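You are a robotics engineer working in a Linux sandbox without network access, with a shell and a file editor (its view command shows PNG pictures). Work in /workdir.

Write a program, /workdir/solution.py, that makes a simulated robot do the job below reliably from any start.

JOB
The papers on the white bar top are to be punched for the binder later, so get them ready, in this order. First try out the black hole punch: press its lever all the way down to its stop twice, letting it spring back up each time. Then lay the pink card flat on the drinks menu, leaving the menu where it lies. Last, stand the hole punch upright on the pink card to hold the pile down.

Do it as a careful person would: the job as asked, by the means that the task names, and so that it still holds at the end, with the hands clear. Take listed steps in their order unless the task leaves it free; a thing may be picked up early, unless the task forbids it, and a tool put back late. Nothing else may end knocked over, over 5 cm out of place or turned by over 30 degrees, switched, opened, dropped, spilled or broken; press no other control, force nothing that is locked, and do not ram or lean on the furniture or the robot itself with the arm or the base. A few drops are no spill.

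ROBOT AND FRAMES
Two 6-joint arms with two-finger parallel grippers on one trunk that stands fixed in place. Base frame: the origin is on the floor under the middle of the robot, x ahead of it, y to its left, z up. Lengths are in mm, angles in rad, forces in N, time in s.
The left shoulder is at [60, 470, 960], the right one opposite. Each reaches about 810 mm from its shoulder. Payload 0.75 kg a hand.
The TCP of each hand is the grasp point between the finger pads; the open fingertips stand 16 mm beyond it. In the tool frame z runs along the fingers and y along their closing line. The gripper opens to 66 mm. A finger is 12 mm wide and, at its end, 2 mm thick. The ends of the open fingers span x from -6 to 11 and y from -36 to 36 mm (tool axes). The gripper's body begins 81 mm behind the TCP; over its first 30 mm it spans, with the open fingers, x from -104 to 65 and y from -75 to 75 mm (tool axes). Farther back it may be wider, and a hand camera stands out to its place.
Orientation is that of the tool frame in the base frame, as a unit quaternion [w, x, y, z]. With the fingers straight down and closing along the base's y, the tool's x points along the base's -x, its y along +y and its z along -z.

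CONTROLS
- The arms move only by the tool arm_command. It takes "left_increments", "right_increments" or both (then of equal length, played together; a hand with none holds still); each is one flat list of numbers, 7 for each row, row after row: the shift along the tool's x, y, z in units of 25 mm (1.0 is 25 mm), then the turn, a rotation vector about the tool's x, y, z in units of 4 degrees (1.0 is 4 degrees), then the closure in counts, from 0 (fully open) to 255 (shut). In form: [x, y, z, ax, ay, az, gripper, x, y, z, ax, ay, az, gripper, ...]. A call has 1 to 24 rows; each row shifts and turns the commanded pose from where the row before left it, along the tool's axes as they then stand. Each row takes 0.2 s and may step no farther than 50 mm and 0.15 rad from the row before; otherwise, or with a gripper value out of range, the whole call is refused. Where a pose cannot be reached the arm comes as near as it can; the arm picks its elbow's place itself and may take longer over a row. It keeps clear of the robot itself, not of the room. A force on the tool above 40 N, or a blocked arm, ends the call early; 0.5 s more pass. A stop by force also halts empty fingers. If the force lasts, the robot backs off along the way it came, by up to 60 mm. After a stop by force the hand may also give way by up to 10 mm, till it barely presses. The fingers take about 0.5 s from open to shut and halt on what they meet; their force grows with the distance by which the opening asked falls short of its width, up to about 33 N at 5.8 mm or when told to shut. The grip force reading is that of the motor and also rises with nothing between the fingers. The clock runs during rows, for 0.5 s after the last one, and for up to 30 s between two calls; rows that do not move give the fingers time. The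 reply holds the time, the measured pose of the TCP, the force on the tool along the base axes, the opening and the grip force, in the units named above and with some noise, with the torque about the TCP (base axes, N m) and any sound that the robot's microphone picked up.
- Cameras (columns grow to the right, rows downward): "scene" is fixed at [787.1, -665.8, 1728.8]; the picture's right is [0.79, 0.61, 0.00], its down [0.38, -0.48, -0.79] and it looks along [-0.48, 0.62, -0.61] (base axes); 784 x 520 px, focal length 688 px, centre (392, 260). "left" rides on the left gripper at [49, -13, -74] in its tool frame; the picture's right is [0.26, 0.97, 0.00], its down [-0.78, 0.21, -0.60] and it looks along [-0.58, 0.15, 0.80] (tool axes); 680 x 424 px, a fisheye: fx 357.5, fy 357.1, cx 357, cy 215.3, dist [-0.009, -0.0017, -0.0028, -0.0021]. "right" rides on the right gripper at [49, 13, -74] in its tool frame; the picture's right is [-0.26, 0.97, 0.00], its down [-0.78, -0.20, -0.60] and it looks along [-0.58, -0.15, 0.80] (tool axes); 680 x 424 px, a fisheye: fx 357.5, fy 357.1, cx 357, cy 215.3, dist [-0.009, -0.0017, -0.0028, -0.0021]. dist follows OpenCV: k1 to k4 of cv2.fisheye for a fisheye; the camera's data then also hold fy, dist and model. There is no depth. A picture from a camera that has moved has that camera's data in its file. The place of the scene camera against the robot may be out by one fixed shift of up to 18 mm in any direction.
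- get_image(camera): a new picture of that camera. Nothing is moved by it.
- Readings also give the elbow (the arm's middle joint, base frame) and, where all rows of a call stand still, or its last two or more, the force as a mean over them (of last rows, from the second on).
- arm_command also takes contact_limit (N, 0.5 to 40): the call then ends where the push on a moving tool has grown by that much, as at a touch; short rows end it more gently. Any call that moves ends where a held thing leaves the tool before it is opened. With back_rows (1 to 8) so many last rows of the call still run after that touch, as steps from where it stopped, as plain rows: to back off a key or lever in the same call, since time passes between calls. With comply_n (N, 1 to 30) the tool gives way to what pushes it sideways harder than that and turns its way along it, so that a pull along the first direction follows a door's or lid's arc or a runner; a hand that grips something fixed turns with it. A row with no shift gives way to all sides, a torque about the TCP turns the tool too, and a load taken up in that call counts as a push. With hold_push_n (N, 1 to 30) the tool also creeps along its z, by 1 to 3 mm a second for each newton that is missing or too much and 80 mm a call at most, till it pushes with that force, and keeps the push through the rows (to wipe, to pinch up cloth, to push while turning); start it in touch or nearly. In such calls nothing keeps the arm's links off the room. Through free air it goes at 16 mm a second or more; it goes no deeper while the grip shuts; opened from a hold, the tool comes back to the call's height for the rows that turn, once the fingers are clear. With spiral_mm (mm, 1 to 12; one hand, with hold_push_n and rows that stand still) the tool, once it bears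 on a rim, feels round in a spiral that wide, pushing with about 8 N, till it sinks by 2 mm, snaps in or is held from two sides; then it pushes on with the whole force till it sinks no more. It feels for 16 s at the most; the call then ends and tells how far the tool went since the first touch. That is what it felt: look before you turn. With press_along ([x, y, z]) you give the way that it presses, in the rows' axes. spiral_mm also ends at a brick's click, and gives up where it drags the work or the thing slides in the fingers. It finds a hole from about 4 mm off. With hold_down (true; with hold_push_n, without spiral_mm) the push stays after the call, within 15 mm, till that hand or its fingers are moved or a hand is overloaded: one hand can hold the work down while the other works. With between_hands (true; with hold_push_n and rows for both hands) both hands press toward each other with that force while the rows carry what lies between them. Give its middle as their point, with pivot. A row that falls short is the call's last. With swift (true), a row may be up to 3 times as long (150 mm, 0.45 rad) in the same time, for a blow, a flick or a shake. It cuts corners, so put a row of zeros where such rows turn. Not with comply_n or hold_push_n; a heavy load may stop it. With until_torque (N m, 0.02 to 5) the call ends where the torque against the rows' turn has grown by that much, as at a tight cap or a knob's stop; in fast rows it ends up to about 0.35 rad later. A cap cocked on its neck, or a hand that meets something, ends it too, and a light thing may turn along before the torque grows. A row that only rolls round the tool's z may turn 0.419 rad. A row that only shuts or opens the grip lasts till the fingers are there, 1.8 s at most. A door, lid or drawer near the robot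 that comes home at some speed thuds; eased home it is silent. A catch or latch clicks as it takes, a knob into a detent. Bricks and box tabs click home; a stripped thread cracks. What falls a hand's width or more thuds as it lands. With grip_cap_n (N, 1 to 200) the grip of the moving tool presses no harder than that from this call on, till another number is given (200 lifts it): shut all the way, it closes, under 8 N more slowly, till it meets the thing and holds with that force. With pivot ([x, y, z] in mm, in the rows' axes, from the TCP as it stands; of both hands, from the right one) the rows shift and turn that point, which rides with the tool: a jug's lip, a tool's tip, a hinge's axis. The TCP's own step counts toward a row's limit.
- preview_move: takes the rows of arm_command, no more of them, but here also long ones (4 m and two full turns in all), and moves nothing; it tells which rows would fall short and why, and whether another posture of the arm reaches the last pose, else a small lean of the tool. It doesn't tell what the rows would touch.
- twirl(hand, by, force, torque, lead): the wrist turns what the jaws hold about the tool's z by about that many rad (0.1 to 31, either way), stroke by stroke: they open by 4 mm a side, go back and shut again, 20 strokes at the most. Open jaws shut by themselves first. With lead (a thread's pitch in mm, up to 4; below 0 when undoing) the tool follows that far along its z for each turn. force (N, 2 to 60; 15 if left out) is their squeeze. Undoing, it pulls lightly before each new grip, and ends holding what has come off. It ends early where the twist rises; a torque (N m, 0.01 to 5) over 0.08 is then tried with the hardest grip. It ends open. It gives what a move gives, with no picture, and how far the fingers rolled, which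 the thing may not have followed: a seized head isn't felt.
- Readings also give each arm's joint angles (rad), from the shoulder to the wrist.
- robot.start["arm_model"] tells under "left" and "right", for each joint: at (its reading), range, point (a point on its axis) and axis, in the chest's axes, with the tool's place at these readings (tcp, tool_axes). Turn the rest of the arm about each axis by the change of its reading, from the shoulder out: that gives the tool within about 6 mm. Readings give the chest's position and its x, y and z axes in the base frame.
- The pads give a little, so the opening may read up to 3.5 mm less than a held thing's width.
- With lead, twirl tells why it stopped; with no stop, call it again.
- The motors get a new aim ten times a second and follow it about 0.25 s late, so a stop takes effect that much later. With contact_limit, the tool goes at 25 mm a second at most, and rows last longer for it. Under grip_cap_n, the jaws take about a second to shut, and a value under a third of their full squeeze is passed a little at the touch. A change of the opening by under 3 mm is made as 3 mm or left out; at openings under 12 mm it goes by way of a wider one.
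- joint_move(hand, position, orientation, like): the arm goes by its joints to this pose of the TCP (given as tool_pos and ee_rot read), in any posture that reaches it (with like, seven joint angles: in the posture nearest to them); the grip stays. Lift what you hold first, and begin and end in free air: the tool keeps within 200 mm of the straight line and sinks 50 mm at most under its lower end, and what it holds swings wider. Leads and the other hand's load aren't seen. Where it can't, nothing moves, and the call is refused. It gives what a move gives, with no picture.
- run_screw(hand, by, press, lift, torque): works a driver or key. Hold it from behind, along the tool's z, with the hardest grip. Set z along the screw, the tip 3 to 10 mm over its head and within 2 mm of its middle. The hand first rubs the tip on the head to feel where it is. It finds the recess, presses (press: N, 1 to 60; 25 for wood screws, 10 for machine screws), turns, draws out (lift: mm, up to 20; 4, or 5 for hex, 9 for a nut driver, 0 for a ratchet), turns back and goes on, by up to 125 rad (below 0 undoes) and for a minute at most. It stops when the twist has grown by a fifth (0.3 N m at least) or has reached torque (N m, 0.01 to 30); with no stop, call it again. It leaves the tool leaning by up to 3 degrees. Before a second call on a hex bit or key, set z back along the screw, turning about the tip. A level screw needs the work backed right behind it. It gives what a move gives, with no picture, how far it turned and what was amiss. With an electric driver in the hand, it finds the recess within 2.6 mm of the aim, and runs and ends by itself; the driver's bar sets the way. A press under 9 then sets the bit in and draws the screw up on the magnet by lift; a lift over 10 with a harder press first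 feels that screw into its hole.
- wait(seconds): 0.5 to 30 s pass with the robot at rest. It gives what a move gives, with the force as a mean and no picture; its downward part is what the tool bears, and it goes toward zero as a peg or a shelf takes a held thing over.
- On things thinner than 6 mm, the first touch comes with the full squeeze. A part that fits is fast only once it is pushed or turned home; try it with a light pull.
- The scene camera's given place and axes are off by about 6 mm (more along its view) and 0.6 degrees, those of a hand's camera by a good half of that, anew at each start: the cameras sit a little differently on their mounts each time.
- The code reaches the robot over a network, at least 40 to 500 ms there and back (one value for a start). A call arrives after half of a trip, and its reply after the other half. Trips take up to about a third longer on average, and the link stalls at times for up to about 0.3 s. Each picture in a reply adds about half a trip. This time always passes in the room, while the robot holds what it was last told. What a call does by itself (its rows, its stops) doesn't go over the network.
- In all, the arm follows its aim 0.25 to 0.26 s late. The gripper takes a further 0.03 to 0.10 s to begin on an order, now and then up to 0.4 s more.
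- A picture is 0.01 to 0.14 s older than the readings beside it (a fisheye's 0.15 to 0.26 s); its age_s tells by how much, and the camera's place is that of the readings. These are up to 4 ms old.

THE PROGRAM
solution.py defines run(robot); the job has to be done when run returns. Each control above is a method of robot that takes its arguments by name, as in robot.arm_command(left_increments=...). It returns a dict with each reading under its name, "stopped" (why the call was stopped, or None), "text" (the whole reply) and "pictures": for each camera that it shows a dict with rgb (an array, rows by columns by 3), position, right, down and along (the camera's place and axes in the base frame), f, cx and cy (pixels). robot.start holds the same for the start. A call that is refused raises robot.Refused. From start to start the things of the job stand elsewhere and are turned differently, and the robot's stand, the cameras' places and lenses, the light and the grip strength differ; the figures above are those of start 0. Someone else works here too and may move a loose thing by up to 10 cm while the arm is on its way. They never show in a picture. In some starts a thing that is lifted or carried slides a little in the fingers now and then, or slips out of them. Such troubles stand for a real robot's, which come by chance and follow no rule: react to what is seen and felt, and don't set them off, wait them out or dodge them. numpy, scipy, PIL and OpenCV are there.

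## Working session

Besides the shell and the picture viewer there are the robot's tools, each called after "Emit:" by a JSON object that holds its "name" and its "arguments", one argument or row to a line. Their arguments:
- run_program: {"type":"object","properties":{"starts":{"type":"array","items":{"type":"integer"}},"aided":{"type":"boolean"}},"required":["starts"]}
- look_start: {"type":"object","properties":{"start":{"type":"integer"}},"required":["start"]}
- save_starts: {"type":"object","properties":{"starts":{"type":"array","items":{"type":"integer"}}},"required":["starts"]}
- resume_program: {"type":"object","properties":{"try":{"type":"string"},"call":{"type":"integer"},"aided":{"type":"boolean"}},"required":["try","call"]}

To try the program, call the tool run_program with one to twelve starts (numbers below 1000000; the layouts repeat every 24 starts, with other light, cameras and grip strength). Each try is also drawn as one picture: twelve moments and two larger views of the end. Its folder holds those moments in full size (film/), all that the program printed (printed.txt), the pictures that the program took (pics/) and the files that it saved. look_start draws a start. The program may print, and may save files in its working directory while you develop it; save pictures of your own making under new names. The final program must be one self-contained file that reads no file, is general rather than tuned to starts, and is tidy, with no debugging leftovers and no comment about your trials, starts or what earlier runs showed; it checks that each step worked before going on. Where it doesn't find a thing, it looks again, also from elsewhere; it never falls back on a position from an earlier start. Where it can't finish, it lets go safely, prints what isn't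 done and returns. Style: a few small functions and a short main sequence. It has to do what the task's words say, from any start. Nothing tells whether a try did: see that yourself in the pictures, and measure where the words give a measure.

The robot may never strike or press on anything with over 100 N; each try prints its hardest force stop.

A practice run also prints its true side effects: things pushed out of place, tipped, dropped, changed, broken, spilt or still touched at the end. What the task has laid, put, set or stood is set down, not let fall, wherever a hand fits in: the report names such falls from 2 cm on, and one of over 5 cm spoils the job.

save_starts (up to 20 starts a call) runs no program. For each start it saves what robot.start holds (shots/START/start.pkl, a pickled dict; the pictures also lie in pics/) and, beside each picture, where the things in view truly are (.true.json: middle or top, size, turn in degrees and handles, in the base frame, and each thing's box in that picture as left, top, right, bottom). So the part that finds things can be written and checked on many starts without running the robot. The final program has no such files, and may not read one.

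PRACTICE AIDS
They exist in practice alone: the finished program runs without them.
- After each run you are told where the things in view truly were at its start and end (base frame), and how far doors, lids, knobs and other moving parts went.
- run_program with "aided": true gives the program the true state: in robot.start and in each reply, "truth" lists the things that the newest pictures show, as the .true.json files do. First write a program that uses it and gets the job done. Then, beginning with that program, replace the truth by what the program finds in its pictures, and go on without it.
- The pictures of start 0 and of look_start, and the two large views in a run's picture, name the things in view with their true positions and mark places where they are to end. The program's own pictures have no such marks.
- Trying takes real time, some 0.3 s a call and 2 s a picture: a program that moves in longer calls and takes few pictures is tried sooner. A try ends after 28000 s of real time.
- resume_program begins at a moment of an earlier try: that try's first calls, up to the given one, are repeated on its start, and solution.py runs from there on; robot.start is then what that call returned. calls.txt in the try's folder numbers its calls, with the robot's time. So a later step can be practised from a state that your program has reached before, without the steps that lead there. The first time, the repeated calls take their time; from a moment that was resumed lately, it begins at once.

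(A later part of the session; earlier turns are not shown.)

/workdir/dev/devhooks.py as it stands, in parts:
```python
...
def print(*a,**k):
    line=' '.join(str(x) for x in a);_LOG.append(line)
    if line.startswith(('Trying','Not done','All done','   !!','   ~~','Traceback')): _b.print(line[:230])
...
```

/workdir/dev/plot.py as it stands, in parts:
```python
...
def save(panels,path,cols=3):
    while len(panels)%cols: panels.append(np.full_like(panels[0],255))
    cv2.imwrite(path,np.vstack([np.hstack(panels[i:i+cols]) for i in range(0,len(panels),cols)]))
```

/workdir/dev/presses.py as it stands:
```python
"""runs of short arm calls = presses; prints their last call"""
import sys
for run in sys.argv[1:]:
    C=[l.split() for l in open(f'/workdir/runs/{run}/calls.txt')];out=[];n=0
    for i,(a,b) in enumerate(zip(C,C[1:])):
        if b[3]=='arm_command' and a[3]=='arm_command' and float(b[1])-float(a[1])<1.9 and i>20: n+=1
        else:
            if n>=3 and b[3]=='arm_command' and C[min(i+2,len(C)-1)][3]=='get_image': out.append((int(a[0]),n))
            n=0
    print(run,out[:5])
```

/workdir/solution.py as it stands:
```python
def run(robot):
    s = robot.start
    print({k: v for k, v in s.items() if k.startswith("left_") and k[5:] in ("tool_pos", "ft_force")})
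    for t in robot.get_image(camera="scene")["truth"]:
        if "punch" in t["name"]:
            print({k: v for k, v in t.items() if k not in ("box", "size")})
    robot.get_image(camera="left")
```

Emit:
{"name": "resume_program", "arguments": {
  "try": "039_start174",
  "call": 53,
  "aided": true
}}

```text
start 174: the program ran to its end; ended at 120 s after 2 calls; force stops 0; side effects: hole punch lever is still touched; picture: runs/050_start174/film.png
truly, at the start (base frame, mm): hole punch lever middle [495.0, 165.0, 1093.0], turned to -0.0 degrees (shut 0.0, open 16.0); booking card middle [410.0, -200.0, 1036.0], turned -144.0 degrees; laminated drinks menu middle [488.0, 4.0, 1036.0], turned 93.0 degrees; hole punch middle [505.0, 167.0, 1054.0], turned -79.0 degrees; tall glass middle [690.0, -421.0, 1110.0], turned 180.0 degrees
truly, at the end (base frame, mm): hole punch lever middle [490.0, 164.0, 1081.0], turned to 16.0 degrees (shut 0.0, open 16.0); booking card middle [410.0, -200.0, 1036.0], turned -144.0 degrees; laminated drinks menu middle [488.0, 4.0, 1036.0], turned 93.0 degrees; hole punch middle [506.0, 167.0, 1054.0], turned -79.0 degrees; tall glass middle [690.0, -421.0, 1110.0], turned 180.0 degrees
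truly, parts that move: hole punch lever turns from 0 (shut) to 16 (open) degrees: -0 at the start, -0 to 16 on the way, 16 at the end
{'left_tool_pos': [458.9, 163.7, 1102.9], 'left_ft_force': [-4.7, 2.6, 27.8]}
{'name': 'hole punch lever', 'centre': [490.0, 164.0, 1081.0], 'handles': [[462.0, 158.0, 1087.0]], 'moves': 'turns', 'axis': [0.19, -0.98, 0.0], 'pivot': [534.0, 172.0, 1069.0], 'now': 16.0, 'shut_open': [0.0, 16.0]}
{'name': 'hole punch', 'centre': [505.0, 167.0, 1054.0], 'yaw': -79.0, 'tilt': 0, 'foot_top_z': [1035.0, 1073.0]}
```

Emit:
{"name": "resume_program", "arguments": {
  "try": "039_start174",
  "call": 76,
  "aided": true
}}

```text
start 174: the program ran to its end; ended at 154 s after 2 calls; force stops 0; side effects: hole punch lever is still touched; picture: runs/051_start174/film.png
truly, at the start (base frame, mm): hole punch lever middle [495.0, 165.0, 1093.0], turned to -0.0 degrees (shut 0.0, open 16.0); booking card middle [410.0, -200.0, 1036.0], turned -144.0 degrees; laminated drinks menu middle [488.0, 4.0, 1036.0], turned 93.0 degrees; hole punch middle [505.0, 167.0, 1054.0], turned -79.0 degrees; tall glass middle [690.0, -421.0, 1110.0], turned 180.0 degrees
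truly, at the end (base frame, mm): hole punch lever middle [491.0, 164.0, 1081.0], turned to 16.0 degrees (shut 0.0, open 16.0); booking card middle [410.0, -200.0, 1036.0], turned -144.0 degrees; laminated drinks menu middle [488.0, 4.0, 1036.0], turned 93.0 degrees; hole punch middle [506.0, 167.0, 1054.0], turned -79.0 degrees; tall glass middle [690.0, -421.0, 1110.0], turned 180.0 degrees
truly, parts that move: hole punch lever turns from 0 (shut) to 16 (open) degrees: -0 at the start, -0 to 16 on the way, 16 at the end
{'left_tool_pos': [459.7, 164.4, 1102.8], 'left_ft_force': [0.9, -0.5, 32.2]}
{'name': 'hole punch lever', 'centre': [490.0, 164.0, 1081.0], 'handles': [[462.0, 158.0, 1087.0]], 'moves': 'turns', 'axis': [0.19, -0.98, 0.0], 'pivot': [534.0, 172.0, 1069.0], 'now': 16.0, 'shut_open': [0.0, 16.0]}
{'name': 'hole punch', 'centre': [506.0, 167.0, 1054.0], 'yaw': -79.0, 'tilt': 0, 'foot_top_z': [1035.0, 1073.0]}
```

Emit:
{"name": "resume_program", "arguments": {
  "try": "039_start175",
  "call": 52,
  "aided": true
}}

```text
start 175: the program ran to its end; ended at 93 s after 2 calls; force stops 0; side effects: hole punch lever is still touched; picture: runs/052_start175/film.png
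truly, at the start (base frame, mm): hole punch lever middle [514.0, 20.0, 1093.0], turned to -0.0 degrees (shut 0.0, open 16.0); booking card middle [463.0, -351.0, 1036.0], turned -135.0 degrees; laminated drinks menu middle [450.0, -176.0, 1036.0], turned -95.0 degrees; hole punch middle [511.0, 30.0, 1054.0], turned 14.0 degrees; tall glass middle [690.0, -586.0, 1110.0], turned 180.0 degrees
truly, at the end (base frame, mm): hole punch lever middle [515.0, 15.0, 1081.0], turned to 16.0 degrees (shut 0.0, open 16.0); booking card middle [463.0, -351.0, 1036.0], turned -135.0 degrees; laminated drinks menu middle [450.0, -176.0, 1036.0], turned -95.0 degrees; hole punch middle [511.0, 30.0, 1054.0], turned 14.0 degrees; tall glass middle [690.0, -586.0, 1110.0], turned 180.0 degrees
truly, parts that move: hole punch lever turns from 0 (shut) to 16 (open) degrees: -0 at the start, -0 to 16 on the way, 16 at the end
{'left_tool_pos': [515.7, 4.1, 1100.9], 'left_ft_force': [8.9, -10.2, 28.5]}
{'name': 'hole punch lever', 'centre': [515.0, 15.0, 1081.0], 'handles': [[522.0, -13.0, 1087.0]], 'moves': 'turns', 'axis': [0.97, 0.25, 0.0], 'pivot': [504.0, 58.0, 1069.0], 'now': 16.0, 'shut_open': [0.0, 16.0]}
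{'name': 'hole punch', 'centre': [511.0, 30.0, 1054.0], 'yaw': 14.0, 'tilt': 0, 'foot_top_z': [1035.0, 1073.0]}
```

Emit:
{"name": "resume_program", "arguments": {
  "try": "039_start175",
  "call": 77,
  "aided": true
}}

```text
start 175: the program ran to its end; ended at 116 s after 2 calls; force stops 0; side effects: hole punch lever is still touched; picture: runs/053_start175/film.png
truly, at the start (base frame, mm): hole punch lever middle [514.0, 20.0, 1093.0], turned to -0.0 degrees (shut 0.0, open 16.0); booking card middle [463.0, -351.0, 1036.0], turned -135.0 degrees; laminated drinks menu middle [450.0, -176.0, 1036.0], turned -95.0 degrees; hole punch middle [511.0, 30.0, 1054.0], turned 14.0 degrees; tall glass middle [690.0, -586.0, 1110.0], turned 180.0 degrees
truly, at the end (base frame, mm): hole punch lever middle [515.0, 15.0, 1081.0], turned to 16.0 degrees (shut 0.0, open 16.0); booking card middle [463.0, -351.0, 1036.0], turned -135.0 degrees; laminated drinks menu middle [450.0, -176.0, 1036.0], turned -95.0 degrees; hole punch middle [511.0, 30.0, 1054.0], turned 14.0 degrees
truly, parts that move: hole punch lever turns from 0 (shut) to 16 (open) degrees: -0 at the start, -0 to 16 on the way, 16 at the end
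{'left_tool_pos': [517.0, 1.9, 1100.9], 'left_ft_force': [8.5, -9.4, 31.3]}
{'name': 'hole punch lever', 'centre': [515.0, 15.0, 1081.0], 'handles': [[522.0, -13.0, 1087.0]], 'moves': 'turns', 'axis': [0.97, 0.25, 0.0], 'pivot': [504.0, 58.0, 1069.0], 'now': 16.0, 'shut_open': [0.0, 16.0]}
{'name': 'hole punch', 'centre': [511.0, 30.0, 1054.0], 'yaw': 14.0, 'tilt': 0, 'foot_top_z': [1035.0, 1073.0]}
```

Emit:
{"name": "resume_program", "arguments": {
  "try": "039_start176",
  "call": 41,
  "aided": true
}}

```text
start 176: the program ran to its end; ended at 84 s after 2 calls; force stops 0; side effects: hole punch lever is still touched; picture: runs/054_start176/film.png
truly, at the start (base frame, mm): hole punch lever middle [371.0, 287.0, 1093.0], turned to -0.0 degrees (shut 0.0, open 16.0); booking card middle [414.0, -213.0, 1036.0], turned 107.0 degrees; laminated drinks menu middle [423.0, 58.0, 1036.0], turned -6.0 degrees; hole punch middle [381.0, 288.0, 1054.0], turned -85.0 degrees; tall glass middle [690.0, -387.0, 1110.0], turned 180.0 degrees
truly, at the end (base frame, mm): hole punch lever middle [366.0, 287.0, 1081.0], turned to 16.0 degrees (shut 0.0, open 16.0); booking card middle [414.0, -213.0, 1036.0], turned 107.0 degrees; laminated drinks menu middle [423.0, 58.0, 1036.0], turned -6.0 degrees; hole punch middle [381.0, 288.0, 1054.0], turned -85.0 degrees; tall glass middle [690.0, -387.0, 1110.0], turned 180.0 degrees
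truly, parts that move: hole punch lever turns from 0 (shut) to 16 (open) degrees: -0 at the start, -0 to 16 on the way, 16 at the end
{'left_tool_pos': [336.0, 285.7, 1103.2], 'left_ft_force': [5.4, -2.5, 26.9]}
{'name': 'hole punch lever', 'centre': [366.0, 287.0, 1081.0], 'handles': [[336.0, 284.0, 1087.0]], 'moves': 'turns', 'axis': [0.09, -1.0, 0.0], 'pivot': [410.0, 291.0, 1069.0], 'now': 16.0, 'shut_open': [0.0, 16.0]}
{'name': 'hole punch', 'centre': [381.0, 288.0, 1054.0], 'yaw': -85.0, 'tilt': 0, 'foot_top_z': [1035.0, 1073.0]}
```

Emit:
{"name": "resume_program", "arguments": {
  "try": "039_start176",
  "call": 56,
  "aided": true
}}

```text
start 176: the program ran to its end; ended at 100 s after 2 calls; force stops 0; side effects: hole punch lever is still touched; picture: runs/055_start176/film.png
truly, at the start (base frame, mm): hole punch lever middle [371.0, 287.0, 1093.0], turned to -0.0 degrees (shut 0.0, open 16.0); booking card middle [414.0, -213.0, 1036.0], turned 107.0 degrees; laminated drinks menu middle [423.0, 58.0, 1036.0], turned -6.0 degrees; hole punch middle [381.0, 288.0, 1054.0], turned -85.0 degrees; tall glass middle [690.0, -387.0, 1110.0], turned 180.0 degrees
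truly, at the end (base frame, mm): hole punch lever middle [366.0, 287.0, 1081.0], turned to 16.0 degrees (shut 0.0, open 16.0); booking card middle [414.0, -213.0, 1036.0], turned 107.0 degrees; laminated drinks menu middle [423.0, 58.0, 1036.0], turned -6.0 degrees; hole punch middle [381.0, 288.0, 1054.0], turned -85.0 degrees; tall glass middle [690.0, -387.0, 1110.0], turned 180.0 degrees
truly, parts that move: hole punch lever turns from 0 (shut) to 16 (open) degrees: -0 at the start, -0 to 16 on the way, 16 at the end
{'left_tool_pos': [335.1, 287.6, 1103.3], 'left_ft_force': [5.1, -1.6, 28.6]}
{'name': 'hole punch lever', 'centre': [366.0, 287.0, 1081.0], 'handles': [[337.0, 284.0, 1087.0]], 'moves': 'turns', 'axis': [0.09, -1.0, 0.0], 'pivot': [410.0, 291.0, 1069.0], 'now': 16.0, 'shut_open': [0.0, 16.0]}
{'name': 'hole punch', 'centre': [381.0, 288.0, 1054.0], 'yaw': -85.0, 'tilt': 0, 'foot_top_z': [1035.0, 1073.0]}
```

Emit:
{"name": "resume_program", "arguments": {
  "try": "039_start177",
  "call": 48,
  "aided": true
}}

```text
start 177: the program ran to its end; ended at 96 s after 2 calls; force stops 0; side effects: hole punch lever is still touched; picture: runs/056_start177/film.png
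truly, at the start (base frame, mm): hole punch lever middle [596.0, 161.0, 1093.0], turned to -0.0 degrees (shut 0.0, open 16.0); booking card middle [448.0, -314.0, 1036.0], turned -30.0 degrees; laminated drinks menu middle [506.0, -100.0, 1036.0], turned 168.0 degrees; hole punch middle [586.0, 164.0, 1054.0], turned 74.0 degrees; tall glass middle [690.0, -417.0, 1110.0], turned 180.0 degrees
truly, at the end (base frame, mm): hole punch lever middle [601.0, 160.0, 1081.0], turned to 16.0 degrees (shut 0.0, open 16.0); booking card middle [448.0, -314.0, 1036.0], turned -30.0 degrees; laminated drinks menu middle [506.0, -100.0, 1036.0], turned 168.0 degrees; hole punch middle [586.0, 164.0, 1054.0], turned 74.0 degrees; tall glass middle [690.0, -417.0, 1110.0], turned 180.0 degrees
truly, parts that move: hole punch lever turns from 0 (shut) to 16 (open) degrees: -0 at the start, -0 to 16 on the way, 16 at the end
{'left_tool_pos': [618.5, 155.3, 1099.5], 'left_ft_force': [13.3, -8.6, 27.3]}
{'name': 'hole punch lever', 'centre': [601.0, 160.0, 1081.0], 'handles': [[629.0, 152.0, 1087.0]], 'moves': 'turns', 'axis': [0.28, 0.96, 0.0], 'pivot': [558.0, 172.0, 1069.0], 'now': 16.0, 'shut_open': [0.0, 16.0]}
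{'name': 'hole punch', 'centre': [586.0, 164.0, 1054.0], 'yaw': 74.0, 'tilt': 0, 'foot_top_z': [1035.0, 1073.0]}
```

Emit:
{"name": "resume_program", "arguments": {
  "try": "039_start177",
  "call": 71,
  "aided": true
}}

```text
start 177: the program ran to its end; ended at 119 s after 2 calls; force stops 0; side effects: hole punch lever is still touched; picture: runs/057_start177/film.png
truly, at the start (base frame, mm): hole punch lever middle [596.0, 161.0, 1093.0], turned to -0.0 degrees (shut 0.0, open 16.0); booking card middle [448.0, -314.0, 1036.0], turned -30.0 degrees; laminated drinks menu middle [506.0, -100.0, 1036.0], turned 168.0 degrees; hole punch middle [586.0, 164.0, 1054.0], turned 74.0 degrees; tall glass middle [690.0, -417.0, 1110.0], turned 180.0 degrees
truly, at the end (base frame, mm): hole punch lever middle [601.0, 160.0, 1081.0], turned to 16.0 degrees (shut 0.0, open 16.0); booking card middle [448.0, -314.0, 1036.0], turned -30.0 degrees; laminated drinks menu middle [506.0, -100.0, 1036.0], turned 168.0 degrees; hole punch middle [586.0, 164.0, 1054.0], turned 74.0 degrees; tall glass middle [690.0, -417.0, 1110.0], turned 180.0 degrees
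truly, parts that move: hole punch lever turns from 0 (shut) to 16 (open) degrees: -0 at the start, -0 to 16 on the way, 16 at the end
{'left_tool_pos': [616.9, 154.4, 1099.6], 'left_ft_force': [15.2, -8.9, 28.8]}
{'name': 'hole punch lever', 'centre': [601.0, 160.0, 1081.0], 'handles': [[629.0, 152.0, 1087.0]], 'moves': 'turns', 'axis': [0.28, 0.96, 0.0], 'pivot': [558.0, 172.0, 1069.0], 'now': 16.0, 'shut_open': [0.0, 16.0]}
{'name': 'hole punch', 'centre': [586.0, 164.0, 1054.0], 'yaw': 74.0, 'tilt': 0, 'foot_top_z': [1035.0, 1073.0]}
```

Emit:
{"name": "resume_program", "arguments": {
  "try": "039_start178",
  "call": 64,
  "aided": true
}}

```text
start 178: the program ran to its end; ended at 118 s after 2 calls; force stops 0; side effects: hole punch lever is still touched; picture: runs/058_start178/film.png
truly, at the start (base frame, mm): hole punch lever middle [533.0, 199.0, 1093.0], turned to -0.0 degrees (shut 0.0, open 16.0); booking card middle [513.0, -340.0, 1036.0], turned 117.0 degrees; laminated drinks menu middle [557.0, -125.0, 1036.0], turned 91.0 degrees; hole punch middle [533.0, 209.0, 1054.0], turned -2.0 degrees
truly, at the end (base frame, mm): hole punch lever middle [532.0, 194.0, 1081.0], turned to 16.0 degrees (shut 0.0, open 16.0); booking card middle [513.0, -340.0, 1036.0], turned 117.0 degrees; laminated drinks menu middle [557.0, -125.0, 1036.0], turned 91.0 degrees; hole punch middle [533.0, 209.0, 1054.0], turned -2.0 degrees
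truly, parts that move: hole punch lever turns from 0 (shut) to 16 (open) degrees: -0 at the start, -0 to 16 on the way, 16 at the end
{'left_tool_pos': [525.9, 178.8, 1101.9], 'left_ft_force': [15.0, -10.0, 28.7]}
{'name': 'hole punch lever', 'centre': [532.0, 194.0, 1081.0], 'handles': [[531.0, 164.0, 1087.0]], 'moves': 'turns', 'axis': [1.0, -0.04, 0.0], 'pivot': [534.0, 238.0, 1069.0], 'now': 16.0, 'shut_open': [0.0, 16.0]}
{'name': 'hole punch', 'centre': [533.0, 209.0, 1054.0], 'yaw': -2.0, 'tilt': 0, 'foot_top_z': [1035.0, 1073.0]}
```

Emit:
{"name": "resume_program", "arguments": {
  "try": "039_start178",
  "call": 104,
  "aided": true
}}

```text
start 178: the program ran to its end; ended at 170 s after 2 calls; force stops 0; side effects: hole punch lever is still touched; picture: runs/059_start178/film.png
truly, at the start (base frame, mm): hole punch lever middle [533.0, 199.0, 1093.0], turned to -0.0 degrees (shut 0.0, open 16.0); booking card middle [513.0, -340.0, 1036.0], turned 117.0 degrees; laminated drinks menu middle [557.0, -125.0, 1036.0], turned 91.0 degrees; hole punch middle [533.0, 209.0, 1054.0], turned -2.0 degrees
truly, at the end (base frame, mm): hole punch lever middle [532.0, 194.0, 1081.0], turned to 16.0 degrees (shut 0.0, open 16.0); booking card middle [513.0, -340.0, 1036.0], turned 117.0 degrees; laminated drinks menu middle [557.0, -125.0, 1036.0], turned 91.0 degrees; hole punch middle [533.0, 210.0, 1054.0], turned -2.0 degrees
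truly, parts that move: hole punch lever turns from 0 (shut) to 16 (open) degrees: -0 at the start, -0 to 16 on the way, 16 at the end
{'left_tool_pos': [524.3, 179.4, 1101.9], 'left_ft_force': [12.9, -8.4, 29.5]}
{'name': 'hole punch lever', 'centre': [532.0, 194.0, 1081.0], 'handles': [[531.0, 165.0, 1087.0]], 'moves': 'turns', 'axis': [1.0, -0.04, 0.0], 'pivot': [534.0, 239.0, 1069.0], 'now': 16.0, 'shut_open': [0.0, 16.0]}
{'name': 'hole punch', 'centre': [533.0, 210.0, 1054.0], 'yaw': -2.0, 'tilt': 0, 'foot_top_z': [1035.0, 1073.0]}
```

```bash
cd /workdir; wc -l solution.py; cp dev/final_v4.py solution.py && cmp solution.py dev/final_v4.py && echo restored; python -m py_compile solution.py && echo compiles; wc -l solution.py; grep -nE "truth|open\(|pickle|imwrite|np\.load|np\.save" solution.py; ls runs | tail -5
```

```text
7 solution.py
restored
compiles
1386 solution.py
055_start176
056_start177
057_start177
058_start178
059_start178
```

```bash
cd /workdir; sed -n 1130,1386p dev/final_v4.py
```

```text
        raise Trouble("cannot find the " + " or the ".join(sorted(missing)))


def find(world, arms, name):
    """Looks for a thing from above, then from other sides, and then anywhere on the bar."""
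    nearest = sorted(arms, key=lambda arm: arm.distance(world[name]))
    for arm, roll in product(nearest, (None, -70 * DEG, 70 * DEG)):
        if name in alone(arms, arm).look(world[name], roll) or name in world.see("scene"):
            return
    world.found.remove(name)
    world.unsure.add(name)
    world.expect(name, world[name])
    survey(world, arms)


def find_things(world, arms):
    if not {*LAYERS, "edge"} <= world.found:
        survey(world, arms)
    while world.unsure:
        if world.unsure == {"card"} and world.covered:
            lift_punch(world, arms, plan_lift, plan_aside)
        else:
            find(world, arms, max(world.unsure))


def apart(place, other):
    """How far the corners of a thing lie from those of the same thing at another place."""
    return np.hypot(*(place - other)[:2]) + 70 * abs(wrap(place[2] - other[2]))


def glance(world, arm):
    """The things that the scene camera and the hand's camera show from where the arm is."""
    return world.see(arm.side) | world.see("scene")


def approach(world, arms, name, planner, opening):
    """Takes a hand through the first two poses of a plan for a thing, and returns the arm and the plan's poses.

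    It looks at each of the two, and plans anew if anything has been moved meanwhile; if that recurs, in other ways.
    """
    def unmoved():
        return all(apart(world[thing], place) < 10 for thing, place in places.items())

    def updated():
        return [placed(world[name]) @ inverse(placed(places[name])) @ pose for pose in poses]

    def close_in():
        arm.line(updated()[1])
        arm.settle(2)

    confirmed = False
    for rank in (1, 1, 1, 2, 4, 6):
        places = {thing: world[thing] for thing in LAYERS}
        arm, poses = first(reversed(list(islice(planner(world, arms), rank))), f"get at the {name}")
        alone(arms, arm).arrive(poses[0], opening)
        if name not in glance(world, arm) and not confirmed:
            find(world, arms, name)
            confirmed = True
        elif unmoved():
            close_in()
            if name in glance(world, arm) and unmoved():
                return arm, updated()
            arm.line(poses[0])
            if (name in glance(world, arm) or confirmed) and unmoved():  # the hand only hid too much from close by
                close_in()
                return arm, updated()
    raise Trouble(f"the {name} is not where it was seen")


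def press_to_stop(world, arm, pose):
    """Presses down to a pose and beyond it. Tells whether the force rose while the fingertips stayed at its height."""
    arm.line(pose)
    heights = [np.inf] * 2
    for depth in range(4, 81, 4):
        heights.append(arm.tip[2] - apply(pose, TIP)[2])
        push, near = world.readings[arm.side + "_ft_force"][2], abs(heights[-1]) <= 9
        if push > 30 or push > 26 and heights[-3] - heights[-1] < 1.5 or heights[-1] < -12:
            return near
        if not arm.attempt(raised(pose, -depth)):
            return near and push > 20
    return False


def press_lever(world, arms):
    """Presses the lever to its stop with the shut fingertips, and lets it spring back."""
    arm, (above, over, down, _) = approach(world, arms, "punch", plan_press, 0)
    world.touched("punch", world["punch"])
    at_stop = press_to_stop(world, arm, down)
    arm.line(over, above)
    if "punch" not in glance(world, arm):  # its outline fits only with the lever up
        find(world, arms, "punch")
    leverage = HINGE[1] - apply(inverse(world.frame("punch")) @ down, TIP)[1]
    if not at_stop or leverage < 42:
        raise Trouble("the lever was not felt at its stop")
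    world.presses += 1


def slide_card(world, arms, planner):
    """Slides the card over the bar with the fingertips. If it does not follow, the other method is tried next."""
    arm, (_, _, *way, off) = approach(world, arms, "card", planner, 0)
    before, stroke = world["card"], (way[-1] - way[0])[:2, 3]
    world.touched("card", before)
    for depth in (10, 15, 20):
        arm.line(raised(way[0], -depth))
        if arm.tip[2] > apply(arm.pose, TIP)[2] + 6:
            break
    world.touched("card", before + [*stroke, 0])
    arm.line(*[raised(pose, -depth) for pose in way[1:]], off, step=8)
    find(world, arms, "card")
    if np.linalg.norm((world["card"] - before)[:2]) < 0.35 * np.linalg.norm(stroke):
        world.slippery = not world.slippery


def holds(arm, name):
    """Whether the shut fingers are on a thing. The card is so thin that at times only the grip force shows it."""
    least, most = PINCHED[name]
    return least <= arm.width < most and (arm.width > 0.3 or arm.squeeze > 1.13 * arm.idle_squeeze)


def take(world, arm, name, poses):
    """Pinches a thing by its faces and lifts it."""
    *_, at, lifted = poses
    arm.line(at)
    arm.settle(1.5)
    world.held[name] = arm.side, inverse(arm.pose) @ world.frame(name)
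    arm.grip(0)
    if not holds(arm, name):
        raise Trouble(f"the fingers missed the {name}")
    arm.line(lifted, step=5)


def carry(world, arm, name, onto, planner):
    """Brings a held thing above another, even if that one is moved meanwhile. Returns the plan's poses."""
    for _ in range(5):
        place = world[onto]
        _, poses = first(planner(world, arm, arm.pose, world.held[name][1]), f"reach the {onto}")
        arrived = arm.attempt(raised(arm.pose, max(poses[0][2, 3] - arm.pose[2, 3], 0)), poses[0])
        if not holds(arm, name):
            raise Trouble(f"the {name} has slipped out")
        arm.settle(3)
        world.see("scene")
        if arrived and apart(world[onto], place) < 10:
            return poses
    raise Trouble(f"cannot get above the {onto}")


def lay_card(world, arms):
    """Slides the card until it juts out over the bar's edge; once it does, takes it and lays it on the menu."""
    card = world["card"]
    if world.covered:
        return lift_punch(world, arms, plan_lift, plan_aside)
    if gap(CARD, card, MENU, world["menu"]) < -8:
        return slide_card(world, arms, plan_centre)
    if world.inland(card[:2]) > pinch_depth(world, card) + 6 or not next(plan_pinch(world, arms), None):
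        return slide_card(world, arms, plan_slide)
    arm, poses = approach(world, arms, "card", plan_pinch, 36)
    take(world, arm, "card", poses)
    _, touch, low, back, clear = carry(world, arm, "card", "menu", plan_lay)
    arm.line(touch, step=5)
    world.released("card")
    arm.grip(24)
    arm.line(low, step=5, opening=LAY_OPENING)
    arm.line(back, clear, step=5)


def push_punch(world, arms, planner):
    """Pushes the punch at its base, to bring its lever round to a hand."""
    arm, (_, _, *push) = approach(world, arms, "punch", planner, 0)
    world.touched("punch", world["punch"])
    arm.line(*push, step=6)


def lift_punch(world, arms, planner, destination=plan_stand):
    """Takes the punch by its lever and stands it elsewhere."""
    arm, poses = approach(world, arms, "punch", planner, 44)
    take(world, arm, "punch", poses)
    arm.settle(3)
    _, standing, back = carry(world, arm, "punch", "card", destination)
    put_down(world, arm, "punch", standing)
    arm.line(back)


def stand_punch(world, arms):
    """Lifts the punch if a hand can do so at ease, or else pushes it if that helps, or else does what it can."""
    for step, planner in ((lift_punch, partial(plan_lift, bend=45 * DEG)), (push_punch, partial(plan_nudge, least=0.3)),
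                          (lift_punch, plan_lift), (push_punch, plan_nudge)):
        if next(planner(world, arms), None):
            return step(world, arms, planner)
    raise Trouble("no way to get at the punch")


def put_down(world, arm, name, pose):
    """Lowers a held thing until it bears on what is under it, and opens the fingers clear of it."""
    arm.attempt(raised(pose, -6), step=4)
    world.released(name)
    arm.grip(44)
    arm.sag = np.zeros(6)
    arm.line(pose)
    arm.settle(2)


def let_go(world, arms):
    """After a trouble: sets down what a hand holds, parks the arms and has the things looked at again."""
    for arm in arms:
        for name, (side, hold) in list(world.held.items()):
            if side == arm.side and holds(arm, name):
                height = np.vstack([apply(arm.pose @ hold, part) for part in SHAPES[name]])[:, 2].min() - world.level
                put_down(world, arm, name, raised(arm.pose, min(3 - height, 0)))
            elif side == arm.side:
                world.released(name)
                arm.grip(min(arm.width + 14, 66))
                arm.attempt(arm.pose @ shift(z=-60))
        if arm.clearance(arm.goal + world[arm.side]) < 25:
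            arm.attempt(arm.pose @ shift(z=-60)) or arm.attempt(raised(arm.pose, 60))
    alone(arms, None)
    pile = list(SHAPES)
    world.unsure |= {name for i, name in enumerate(pile)
                     if all(gap(SHAPES[name][0], world[name], SHAPES[top][0], world[top]) > 0 for top in pile[:i])}
    world.see("scene")


def remaining(world):
    """The steps that have not yet been seen or felt to be done, in their order."""
    overhang = outside(MENU, world["menu"], apply(world.frame("card"), CARD)).max()
    laid = not {"card", "menu"} & world.unsure and overhang < 28
    offset = apply(inverse(world.frame("card")), world.frame("punch")[:3, 3])[:2]
    stood = laid and not world.unsure and np.all(np.abs(offset) < (26, 18))
    steps = [("find the things on the bar", find_things, not world.unsure and "edge" in world.found),
             ("press the punch's lever twice", press_lever, world.presses >= 2),
             ("lay the card on the menu", lay_card, laid),
             ("stand the punch on the card", stand_punch, stood)]
    return [(words, step) for words, step, done in steps if not done]


def succeeds(words, step, world, arms):
    try:
        step(world, arms)
    except Exception as trouble:  # a refused call or an unusable picture is treated like any other trouble
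        print(f"Trying to {words}: {trouble}.")
        return False
    return True


def run(robot):
    world = World(robot)
    arms = [Arm(world, side) for side in SIDES]
    troubles = 0
    for _ in range(60):
        if not remaining(world) or troubles >= 7:
            break
        if not succeeds(*remaining(world)[0], world, arms):
            troubles += 1
            succeeds("let go", let_go, world, arms)
            if troubles in (2, 5):
                world.loosen()
    succeeds("park the arms", lambda *_: alone(arms, None), world, arms)
    print("Not done: " + "; ".join(words for words, _ in remaining(world)) + "." if remaining(world) else "All done.")
```

Emit:
{"name": "run_program", "arguments": {
  "starts": [179,180,181,182,183,184,185,186,187,188,189,190]
}}

```text
start 179: the program ran to its end; ended at 262 s after 148 calls; force stops 0; side effects: none; picture: runs/060_start179/film.png
truly, at the start (base frame, mm): hole punch lever middle [390.0, 207.0, 1093.0], turned to -0.0 degrees (shut 0.0, open 16.0); booking card middle [460.0, -336.0, 1036.0], turned 155.0 degrees; laminated drinks menu middle [499.0, -8.0, 1036.0], turned -87.0 degrees; hole punch middle [389.0, 217.0, 1054.0], turned 6.0 degrees; tall glass middle [690.0, -422.0, 1110.0], turned 180.0 degrees
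truly, at the end (base frame, mm): hole punch lever middle [480.0, -17.0, 1096.0], turned to -0.0 degrees (shut 0.0, open 16.0); booking card middle [493.0, -15.0, 1037.0], turned -173.0 degrees; laminated drinks menu middle [499.0, -8.0, 1035.0], turned -87.0 degrees; hole punch middle [489.0, -12.0, 1057.0], turned -64.0 degrees; tall glass middle [690.0, -422.0, 1110.0], turned 180.0 degrees
truly, parts that move: hole punch lever turns from 0 (shut) to 16 (open) degrees: -0 at the start, -0 to 16 on the way, -0 at the end
All done.

start 180: the program ran to its end; ended at 264 s after 132 calls; force stops 0; side effects: none; picture: runs/060_start180/film.png
truly, at the start (base frame, mm): hole punch lever middle [498.0, 285.0, 1093.0], turned to -0.0 degrees (shut 0.0, open 16.0); booking card middle [396.0, -234.0, 1036.0], turned -157.0 degrees; laminated drinks menu middle [472.0, -43.0, 1036.0], turned -82.0 degrees; hole punch middle [508.0, 284.0, 1054.0], turned -95.0 degrees
truly, at the end (base frame, mm): hole punch lever middle [458.0, -43.0, 1096.0], turned to -0.0 degrees (shut 0.0, open 16.0); booking card middle [467.0, -49.0, 1037.0], turned -143.0 degrees; laminated drinks menu middle [472.0, -43.0, 1035.0], turned -82.0 degrees; hole punch middle [466.0, -49.0, 1057.0], turned -123.0 degrees
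truly, parts that move: hole punch lever turns from 0 (shut) to 16 (open) degrees: -0 at the start, -0 to 16 on the way, -0 at the end
All done.

start 181: the program ran to its end; ended at 275 s after 151 calls; force stops 0; side effects: none; picture: runs/060_start181/film.png
truly, at the start (base frame, mm): hole punch lever middle [427.0, 267.0, 1093.0], turned to -0.0 degrees (shut 0.0, open 16.0); booking card middle [597.0, -218.0, 1036.0], turned -66.0 degrees; laminated drinks menu middle [452.0, -28.0, 1036.0], turned -173.0 degrees; hole punch middle [426.0, 277.0, 1054.0], turned 7.0 degrees; tall glass middle [690.0, -464.0, 1110.0], turned 180.0 degrees
truly, at the end (base frame, mm): hole punch lever middle [436.0, -12.0, 1096.0], turned to -0.0 degrees (shut 0.0, open 16.0); booking card middle [456.0, -7.0, 1037.0], turned -29.0 degrees; laminated drinks menu middle [453.0, -28.0, 1035.0], turned -173.0 degrees; hole punch middle [444.0, -6.0, 1057.0], turned -51.0 degrees; tall glass middle [690.0, -464.0, 1110.0], turned 180.0 degrees
truly, parts that move: hole punch lever turns from 0 (shut) to 16 (open) degrees: -0 at the start, -0 to 16 on the way, -0 at the end
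All done.

start 182: the program ran to its end; ended at 277 s after 150 calls; force stops 0; side effects: none; picture: runs/060_start182/film.png
truly, at the start (base frame, mm): hole punch lever middle [542.0, 322.0, 1093.0], turned to -0.0 degrees (shut 0.0, open 16.0); booking card middle [523.0, -302.0, 1036.0], turned 151.0 degrees; laminated drinks menu middle [526.0, 9.0, 1036.0], turned -99.0 degrees; hole punch middle [539.0, 312.0, 1054.0], turned 165.0 degrees; tall glass middle [690.0, -417.0, 1110.0], turned 180.0 degrees
truly, at the end (base frame, mm): hole punch lever middle [516.0, 14.0, 1096.0], turned to -0.0 degrees (shut 0.0, open 16.0); booking card middle [514.0, 7.0, 1037.0], turned 172.0 degrees; laminated drinks menu middle [527.0, 9.0, 1035.0], turned -99.0 degrees; hole punch middle [515.0, 4.0, 1057.0], turned 172.0 degrees; tall glass middle [690.0, -417.0, 1110.0], turned 180.0 degrees
truly, parts that move: hole punch lever turns from 0 (shut) to 16 (open) degrees: -0 at the start, -0 to 16 on the way, -0 at the end
All done.

start 183: the program ran to its end; ended at 408 s after 221 calls; force stops 0; side effects: none; picture: runs/060_start183/film.png
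truly, at the start (base frame, mm): hole punch lever middle [602.0, 228.0, 1093.0], turned to -0.0 degrees (shut 0.0, open 16.0); booking card middle [546.0, -205.0, 1036.0], turned 74.0 degrees; laminated drinks menu middle [436.0, 19.0, 1036.0], turned -112.0 degrees; hole punch middle [592.0, 232.0, 1054.0], turned 69.0 degrees; tall glass middle [690.0, -398.0, 1110.0], turned 180.0 degrees
truly, at the end (base frame, mm): hole punch lever middle [432.0, 36.0, 1096.0], turned to -0.0 degrees (shut 0.0, open 16.0); booking card middle [428.0, 22.0, 1037.0], turned 143.0 degrees; laminated drinks menu middle [438.0, 16.0, 1035.0], turned -113.0 degrees; hole punch middle [426.0, 28.0, 1057.0], turned 145.0 degrees; tall glass middle [690.0, -398.0, 1110.0], turned 180.0 degrees
truly, parts that move: hole punch lever turns from 0 (shut) to 16 (open) degrees: -0 at the start, -0 to 16 on the way, -0 at the end
All done.

start 184: the program ran to its end; ended at 267 s after 136 calls; force stops 0; side effects: none; picture: runs/060_start184/film.png
truly, at the start (base frame, mm): hole punch lever middle [417.0, 230.0, 1093.0], turned to -0.0 degrees (shut 0.0, open 16.0); booking card middle [381.0, -305.0, 1036.0], turned -107.0 degrees; laminated drinks menu middle [465.0, -65.0, 1036.0], turned -76.0 degrees; hole punch middle [412.0, 221.0, 1054.0], turned 149.0 degrees; tall glass middle [690.0, -475.0, 1110.0], turned 180.0 degrees
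truly, at the end (base frame, mm): hole punch lever middle [464.0, -61.0, 1096.0], turned to -0.0 degrees (shut 0.0, open 16.0); booking card middle [461.0, -70.0, 1037.0], turned -74.0 degrees; laminated drinks menu middle [465.0, -65.0, 1035.0], turned -76.0 degrees; hole punch middle [461.0, -71.0, 1057.0], turned 165.0 degrees; tall glass middle [690.0, -475.0, 1110.0], turned 180.0 degrees
truly, parts that move: hole punch lever turns from 0 (shut) to 16 (open) degrees: -0 at the start, -0 to 16 on the way, -0 at the end
All done.

start 185: the program ran to its end; ended at 371 s after 199 calls; force stops 0; side effects: none; picture: runs/060_start185/film.png
truly, at the start (base frame, mm): hole punch lever middle [462.0, 122.0, 1093.0], turned to -0.0 degrees (shut 0.0, open 16.0); booking card middle [619.0, -206.0, 1036.0], turned -5.0 degrees; laminated drinks menu middle [510.0, -31.0, 1036.0], turned -92.0 degrees; hole punch middle [455.0, 130.0, 1054.0], turned 42.0 degrees; tall glass middle [730.0, -460.0, 1110.0], turned 180.0 degrees
truly, at the end (base frame, mm): hole punch lever middle [485.0, -33.0, 1096.0], turned to -0.0 degrees (shut 0.0, open 16.0); booking card middle [502.0, -35.0, 1037.0], turned 14.0 degrees; laminated drinks menu middle [510.0, -31.0, 1035.0], turned -92.0 degrees; hole punch middle [495.0, -29.0, 1057.0], turned -68.0 degrees
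truly, parts that move: hole punch lever turns from 0 (shut) to 16 (open) degrees: -0 at the start, -0 to 16 on the way, -0 at the end
All done.

start 186: the program ran to its end; ended at 270 s after 164 calls; force stops 0; side effects: none; picture: runs/060_start186/film.png
truly, at the start (base frame, mm): hole punch lever middle [429.0, 247.0, 1093.0], turned to -0.0 degrees (shut 0.0, open 16.0); booking card middle [516.0, -125.0, 1036.0], turned -140.0 degrees; laminated drinks menu middle [582.0, 83.0, 1036.0], turned -103.0 degrees; hole punch middle [436.0, 255.0, 1054.0], turned -44.0 degrees
truly, at the end (base frame, mm): hole punch lever middle [537.0, 89.0, 1096.0], turned to -0.0 degrees (shut 0.0, open 16.0); booking card middle [546.0, 87.0, 1037.0], turned -103.0 degrees; laminated drinks menu middle [581.0, 82.0, 1035.0], turned -103.0 degrees; hole punch middle [548.0, 91.0, 1057.0], turned -83.0 degrees
truly, parts that move: hole punch lever turns from 0 (shut) to 16 (open) degrees: -0 at the start, -0 to 16 on the way, -0 at the end
All done.

start 187: the program ran to its end; ended at 263 s after 137 calls; force stops 0; side effects: none; picture: runs/060_start187/film.png
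truly, at the start (base frame, mm): hole punch lever middle [446.0, 264.0, 1093.0], turned to -0.0 degrees (shut 0.0, open 16.0); booking card middle [390.0, -238.0, 1036.0], turned -178.0 degrees; laminated drinks menu middle [544.0, 4.0, 1036.0], turned 169.0 degrees; hole punch middle [436.0, 261.0, 1054.0], turned 105.0 degrees; tall glass middle [690.0, -438.0, 1110.0], turned 180.0 degrees
truly, at the end (base frame, mm): hole punch lever middle [556.0, 27.0, 1096.0], turned to -0.0 degrees (shut 0.0, open 16.0); booking card middle [550.0, 9.0, 1037.0], turned -116.0 degrees; laminated drinks menu middle [544.0, 2.0, 1035.0], turned 169.0 degrees; hole punch middle [551.0, 18.0, 1057.0], turned 156.0 degrees; tall glass middle [690.0, -438.0, 1110.0], turned 180.0 degrees
truly, parts that move: hole punch lever turns from 0 (shut) to 16 (open) degrees: -0 at the start, -0 to 16 on the way, -0 at the end
All done.

start 188: the program ran to its end; ended at 361 s after 192 calls; force stops 0; side effects: none; picture: runs/060_start188/film.png
truly, at the start (base frame, mm): hole punch lever middle [494.0, 70.0, 1093.0], turned to -0.0 degrees (shut 0.0, open 16.0); booking card middle [409.0, -427.0, 1036.0], turned -29.0 degrees; laminated drinks menu middle [454.0, -253.0, 1036.0], turned -77.0 degrees; hole punch middle [484.0, 68.0, 1054.0], turned 100.0 degrees; tall glass middle [690.0, -592.0, 1110.0], turned 180.0 degrees
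truly, at the end (base frame, mm): hole punch lever middle [446.0, -270.0, 1096.0], turned to -0.0 degrees (shut 0.0, open 16.0); booking card middle [450.0, -256.0, 1037.0], turned 1.0 degrees; laminated drinks menu middle [454.0, -253.0, 1035.0], turned -77.0 degrees; hole punch middle [446.0, -260.0, 1057.0], turned -1.0 degrees; tall glass middle [690.0, -592.0, 1110.0], turned 180.0 degrees
truly, parts that move: hole punch lever turns from 0 (shut) to 16 (open) degrees: -0 at the start, -0 to 16 on the way, -0 at the end
All done.

start 189: the program ran to its end; ended at 423 s after 223 calls; force stops 0; side effects: none; picture: runs/060_start189/film.png
truly, at the start (base frame, mm): hole punch lever middle [497.0, 60.0, 1093.0], turned to -0.0 degrees (shut 0.0, open 16.0); booking card middle [510.0, -362.0, 1036.0], turned 69.0 degrees; laminated drinks menu middle [523.0, -192.0, 1036.0], turned 84.0 degrees; hole punch middle [488.0, 54.0, 1054.0], turned 124.0 degrees
truly, at the end (base frame, mm): hole punch lever middle [527.0, -192.0, 1096.0], turned to -0.0 degrees (shut 0.0, open 16.0); booking card middle [536.0, -193.0, 1037.0], turned 84.0 degrees; laminated drinks menu middle [523.0, -192.0, 1035.0], turned 84.0 degrees; hole punch middle [535.0, -198.0, 1057.0], turned -126.0 degrees
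truly, parts that move: hole punch lever turns from 0 (shut) to 16 (open) degrees: -0 at the start, -0 to 16 on the way, -0 at the end
All done.

start 190: the program ran to its end; ended at 299 s after 169 calls; force stops 0; side effects: none; picture: runs/060_start190/film.png
truly, at the start (base frame, mm): hole punch lever middle [383.0, 158.0, 1093.0], turned to -0.0 degrees (shut 0.0, open 16.0); booking card middle [527.0, -256.0, 1036.0], turned -77.0 degrees; laminated drinks menu middle [509.0, -41.0, 1036.0], turned 88.0 degrees; hole punch middle [388.0, 167.0, 1054.0], turned -31.0 degrees; tall glass middle [648.0, -410.0, 1110.0], turned 180.0 degrees; tall glass middle [708.0, -490.0, 1110.0], turned 180.0 degrees; tall glass middle [728.0, -350.0, 1110.0], turned 180.0 degrees
truly, at the end (base frame, mm): hole punch lever middle [515.0, -42.0, 1096.0], turned to -0.0 degrees (shut 0.0, open 16.0); booking card middle [527.0, -39.0, 1037.0], turned -30.0 degrees; laminated drinks menu middle [509.0, -41.0, 1035.0], turned 88.0 degrees; hole punch middle [524.0, -37.0, 1057.0], turned -60.0 degrees; tall glass middle [648.0, -410.0, 1110.0], turned 180.0 degrees
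truly, parts that move: hole punch lever turns from 0 (shut) to 16 (open) degrees: -0 at the start, -0 to 16 on the way, -0 at the end
All done.
```

```bash
cd /workdir; cmp solution.py dev/final_v4.py && echo final; python dev/presses.py $(cd runs; ls -d 060_*); ls runs/060_start179 runs/060_start179/film; cat runs/060_*/printed.txt | sort | uniq -c
python - <<'E'
import numpy as np, glob
from PIL import Image, ImageDraw
D={179:((493,-15,-173),(499,-8,-87),(489,-12)),180:((467,-49,-143),(472,-43,-82),(466,-49)),181:((456,-7,-29),(453,-28,-173),(444,-6)),182:((514,7,172),(527,9,-99),(515,4)),183:((428,22,143),(438,16,-113),(426,28)),184:((461,-70,-74),(465,-65,-76),(461,-71)),185:((502,-35,14),(510,-31,-92),(495,-29)),186:((546,87,-103),(581,82,-103),(548,91)),187:((550,9,-116),(544,2,169),(551,18)),188:((450,-256,1),(454,-253,-77),(446,-260)),189:((536,-193,84),(523,-192,84),(535,-198)),190:((527,-39,-30),(509,-41,88),(524,-37))}
R=lambda a:np.array([[np.cos(a),-np.sin(a)],[np.sin(a),np.cos(a)]])
for s,(c,m,p) in D.items():
    k=np.array([[x,y] for x in(-63.5,63.5) for y in(-38,38)])@R(np.radians(c[2])).T+c[:2]
    l=(k-m[:2])@R(np.radians(m[2]))
    print(s,'card corner beyond menu %.0f mm'%(np.abs(l)-[70,105]).max(),'punch off card centre %.0f mm'%np.hypot(p[0]-c[0],p[1]-c[1]))
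ims=[]
for s in D:
    f=sorted(glob.glob(f'runs/060_start{s}/pics/*scene.png'))[-1]
    film=Image.open(f'runs/060_start{s}/film.png').convert('RGB')
    ims.append((s,film))
print(ims[0][1].size)
E
```

```text
final
060_start179 [(48, 8), (68, 8)]
060_start180 [(46, 7), (63, 7)]
060_start181 [(44, 8), (62, 8)]
060_start182 [(47, 9), (68, 9)]
060_start183 [(47, 12), (70, 11)]
060_start184 [(57, 9), (76, 9)]
060_start185 [(47, 12), (73, 12)]
060_start186 [(41, 6), (58, 7)]
060_start187 [(45, 8), (63, 8)]
060_start188 [(46, 10), (69, 11)]
060_start189 [(63, 11), (88, 10)]
060_start190 [(48, 8), (67, 8)]
runs/060_start179:
calls.txt
film
film.png
pics
printed.txt
solution.py

runs/060_start179/film:
00_0s.png
01_23s.png
02_50s.png
03_78s.png
04_96s.png
05_110s.png
06_124s.png
07_146s.png
08_171s.png
09_201s.png
10_224s.png
11_262s.png
     12 All done.
179 card corner beyond menu -21 mm punch off card centre 5 mm
180 card corner beyond menu -1 mm punch off card centre 1 mm
181 card corner beyond menu 9 mm punch off card centre 12 mm
182 card corner beyond menu -27 mm punch off card centre 3 mm
183 card corner beyond menu -16 mm punch off card centre 6 mm
184 card corner beyond menu -1 mm punch off card centre 1 mm
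185 card corner beyond menu -12 mm punch off card centre 9 mm
186 card corner beyond menu -3 mm punch off card centre 4 mm
187 card corner beyond menu -12 mm punch off card centre 9 mm
188 card corner beyond menu -18 mm punch off card centre 6 mm
189 card corner beyond menu -6 mm punch off card centre 5 mm
190 card corner beyond menu -4 mm punch off card centre 4 mm
(1280, 1000)
```

View /workdir/runs/060_start189/film.png

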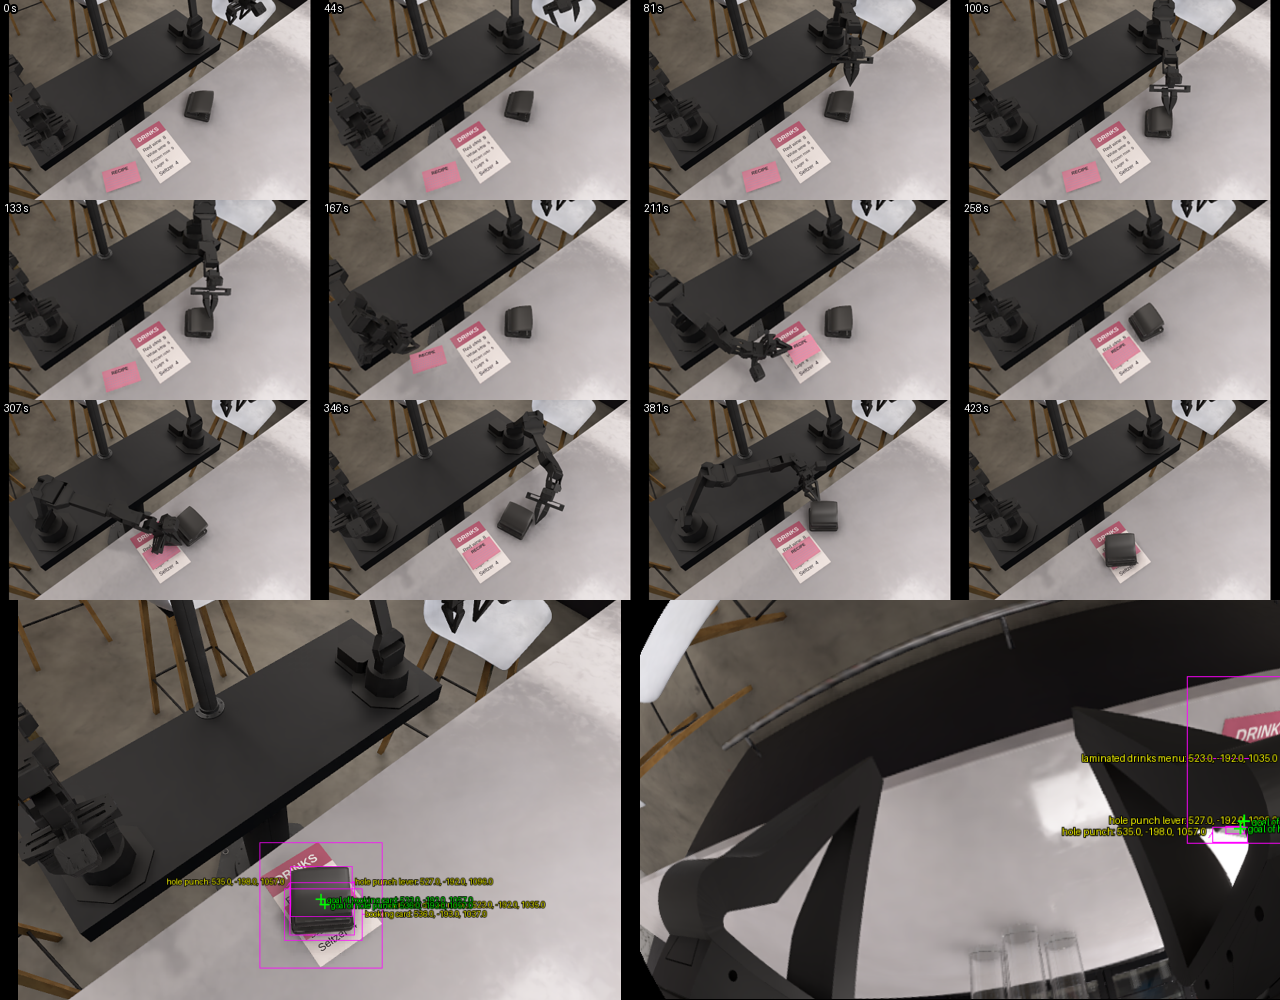

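```bash
cd /workdir; python - <<'E'
import glob
from PIL import Image, ImageDraw
W,H=470,312
out=Image.new('RGB',(W*4,H*3))
for i,s in enumerate(range(179,191)):
    im=Image.open(sorted(glob.glob(f'runs/060_start{s}/film/*.png'))[-1]).convert('RGB').resize((W,H),Image.LANCZOS)
    ImageDraw.Draw(im).text((4,4),str(s),fill=(255,255,0))
    out.paste(im,(i%4*W,i//4*H))
out.save('dev/ends_060.png')
E
cmp solution.py dev/final_v4.py && echo final
```

```text
final
```

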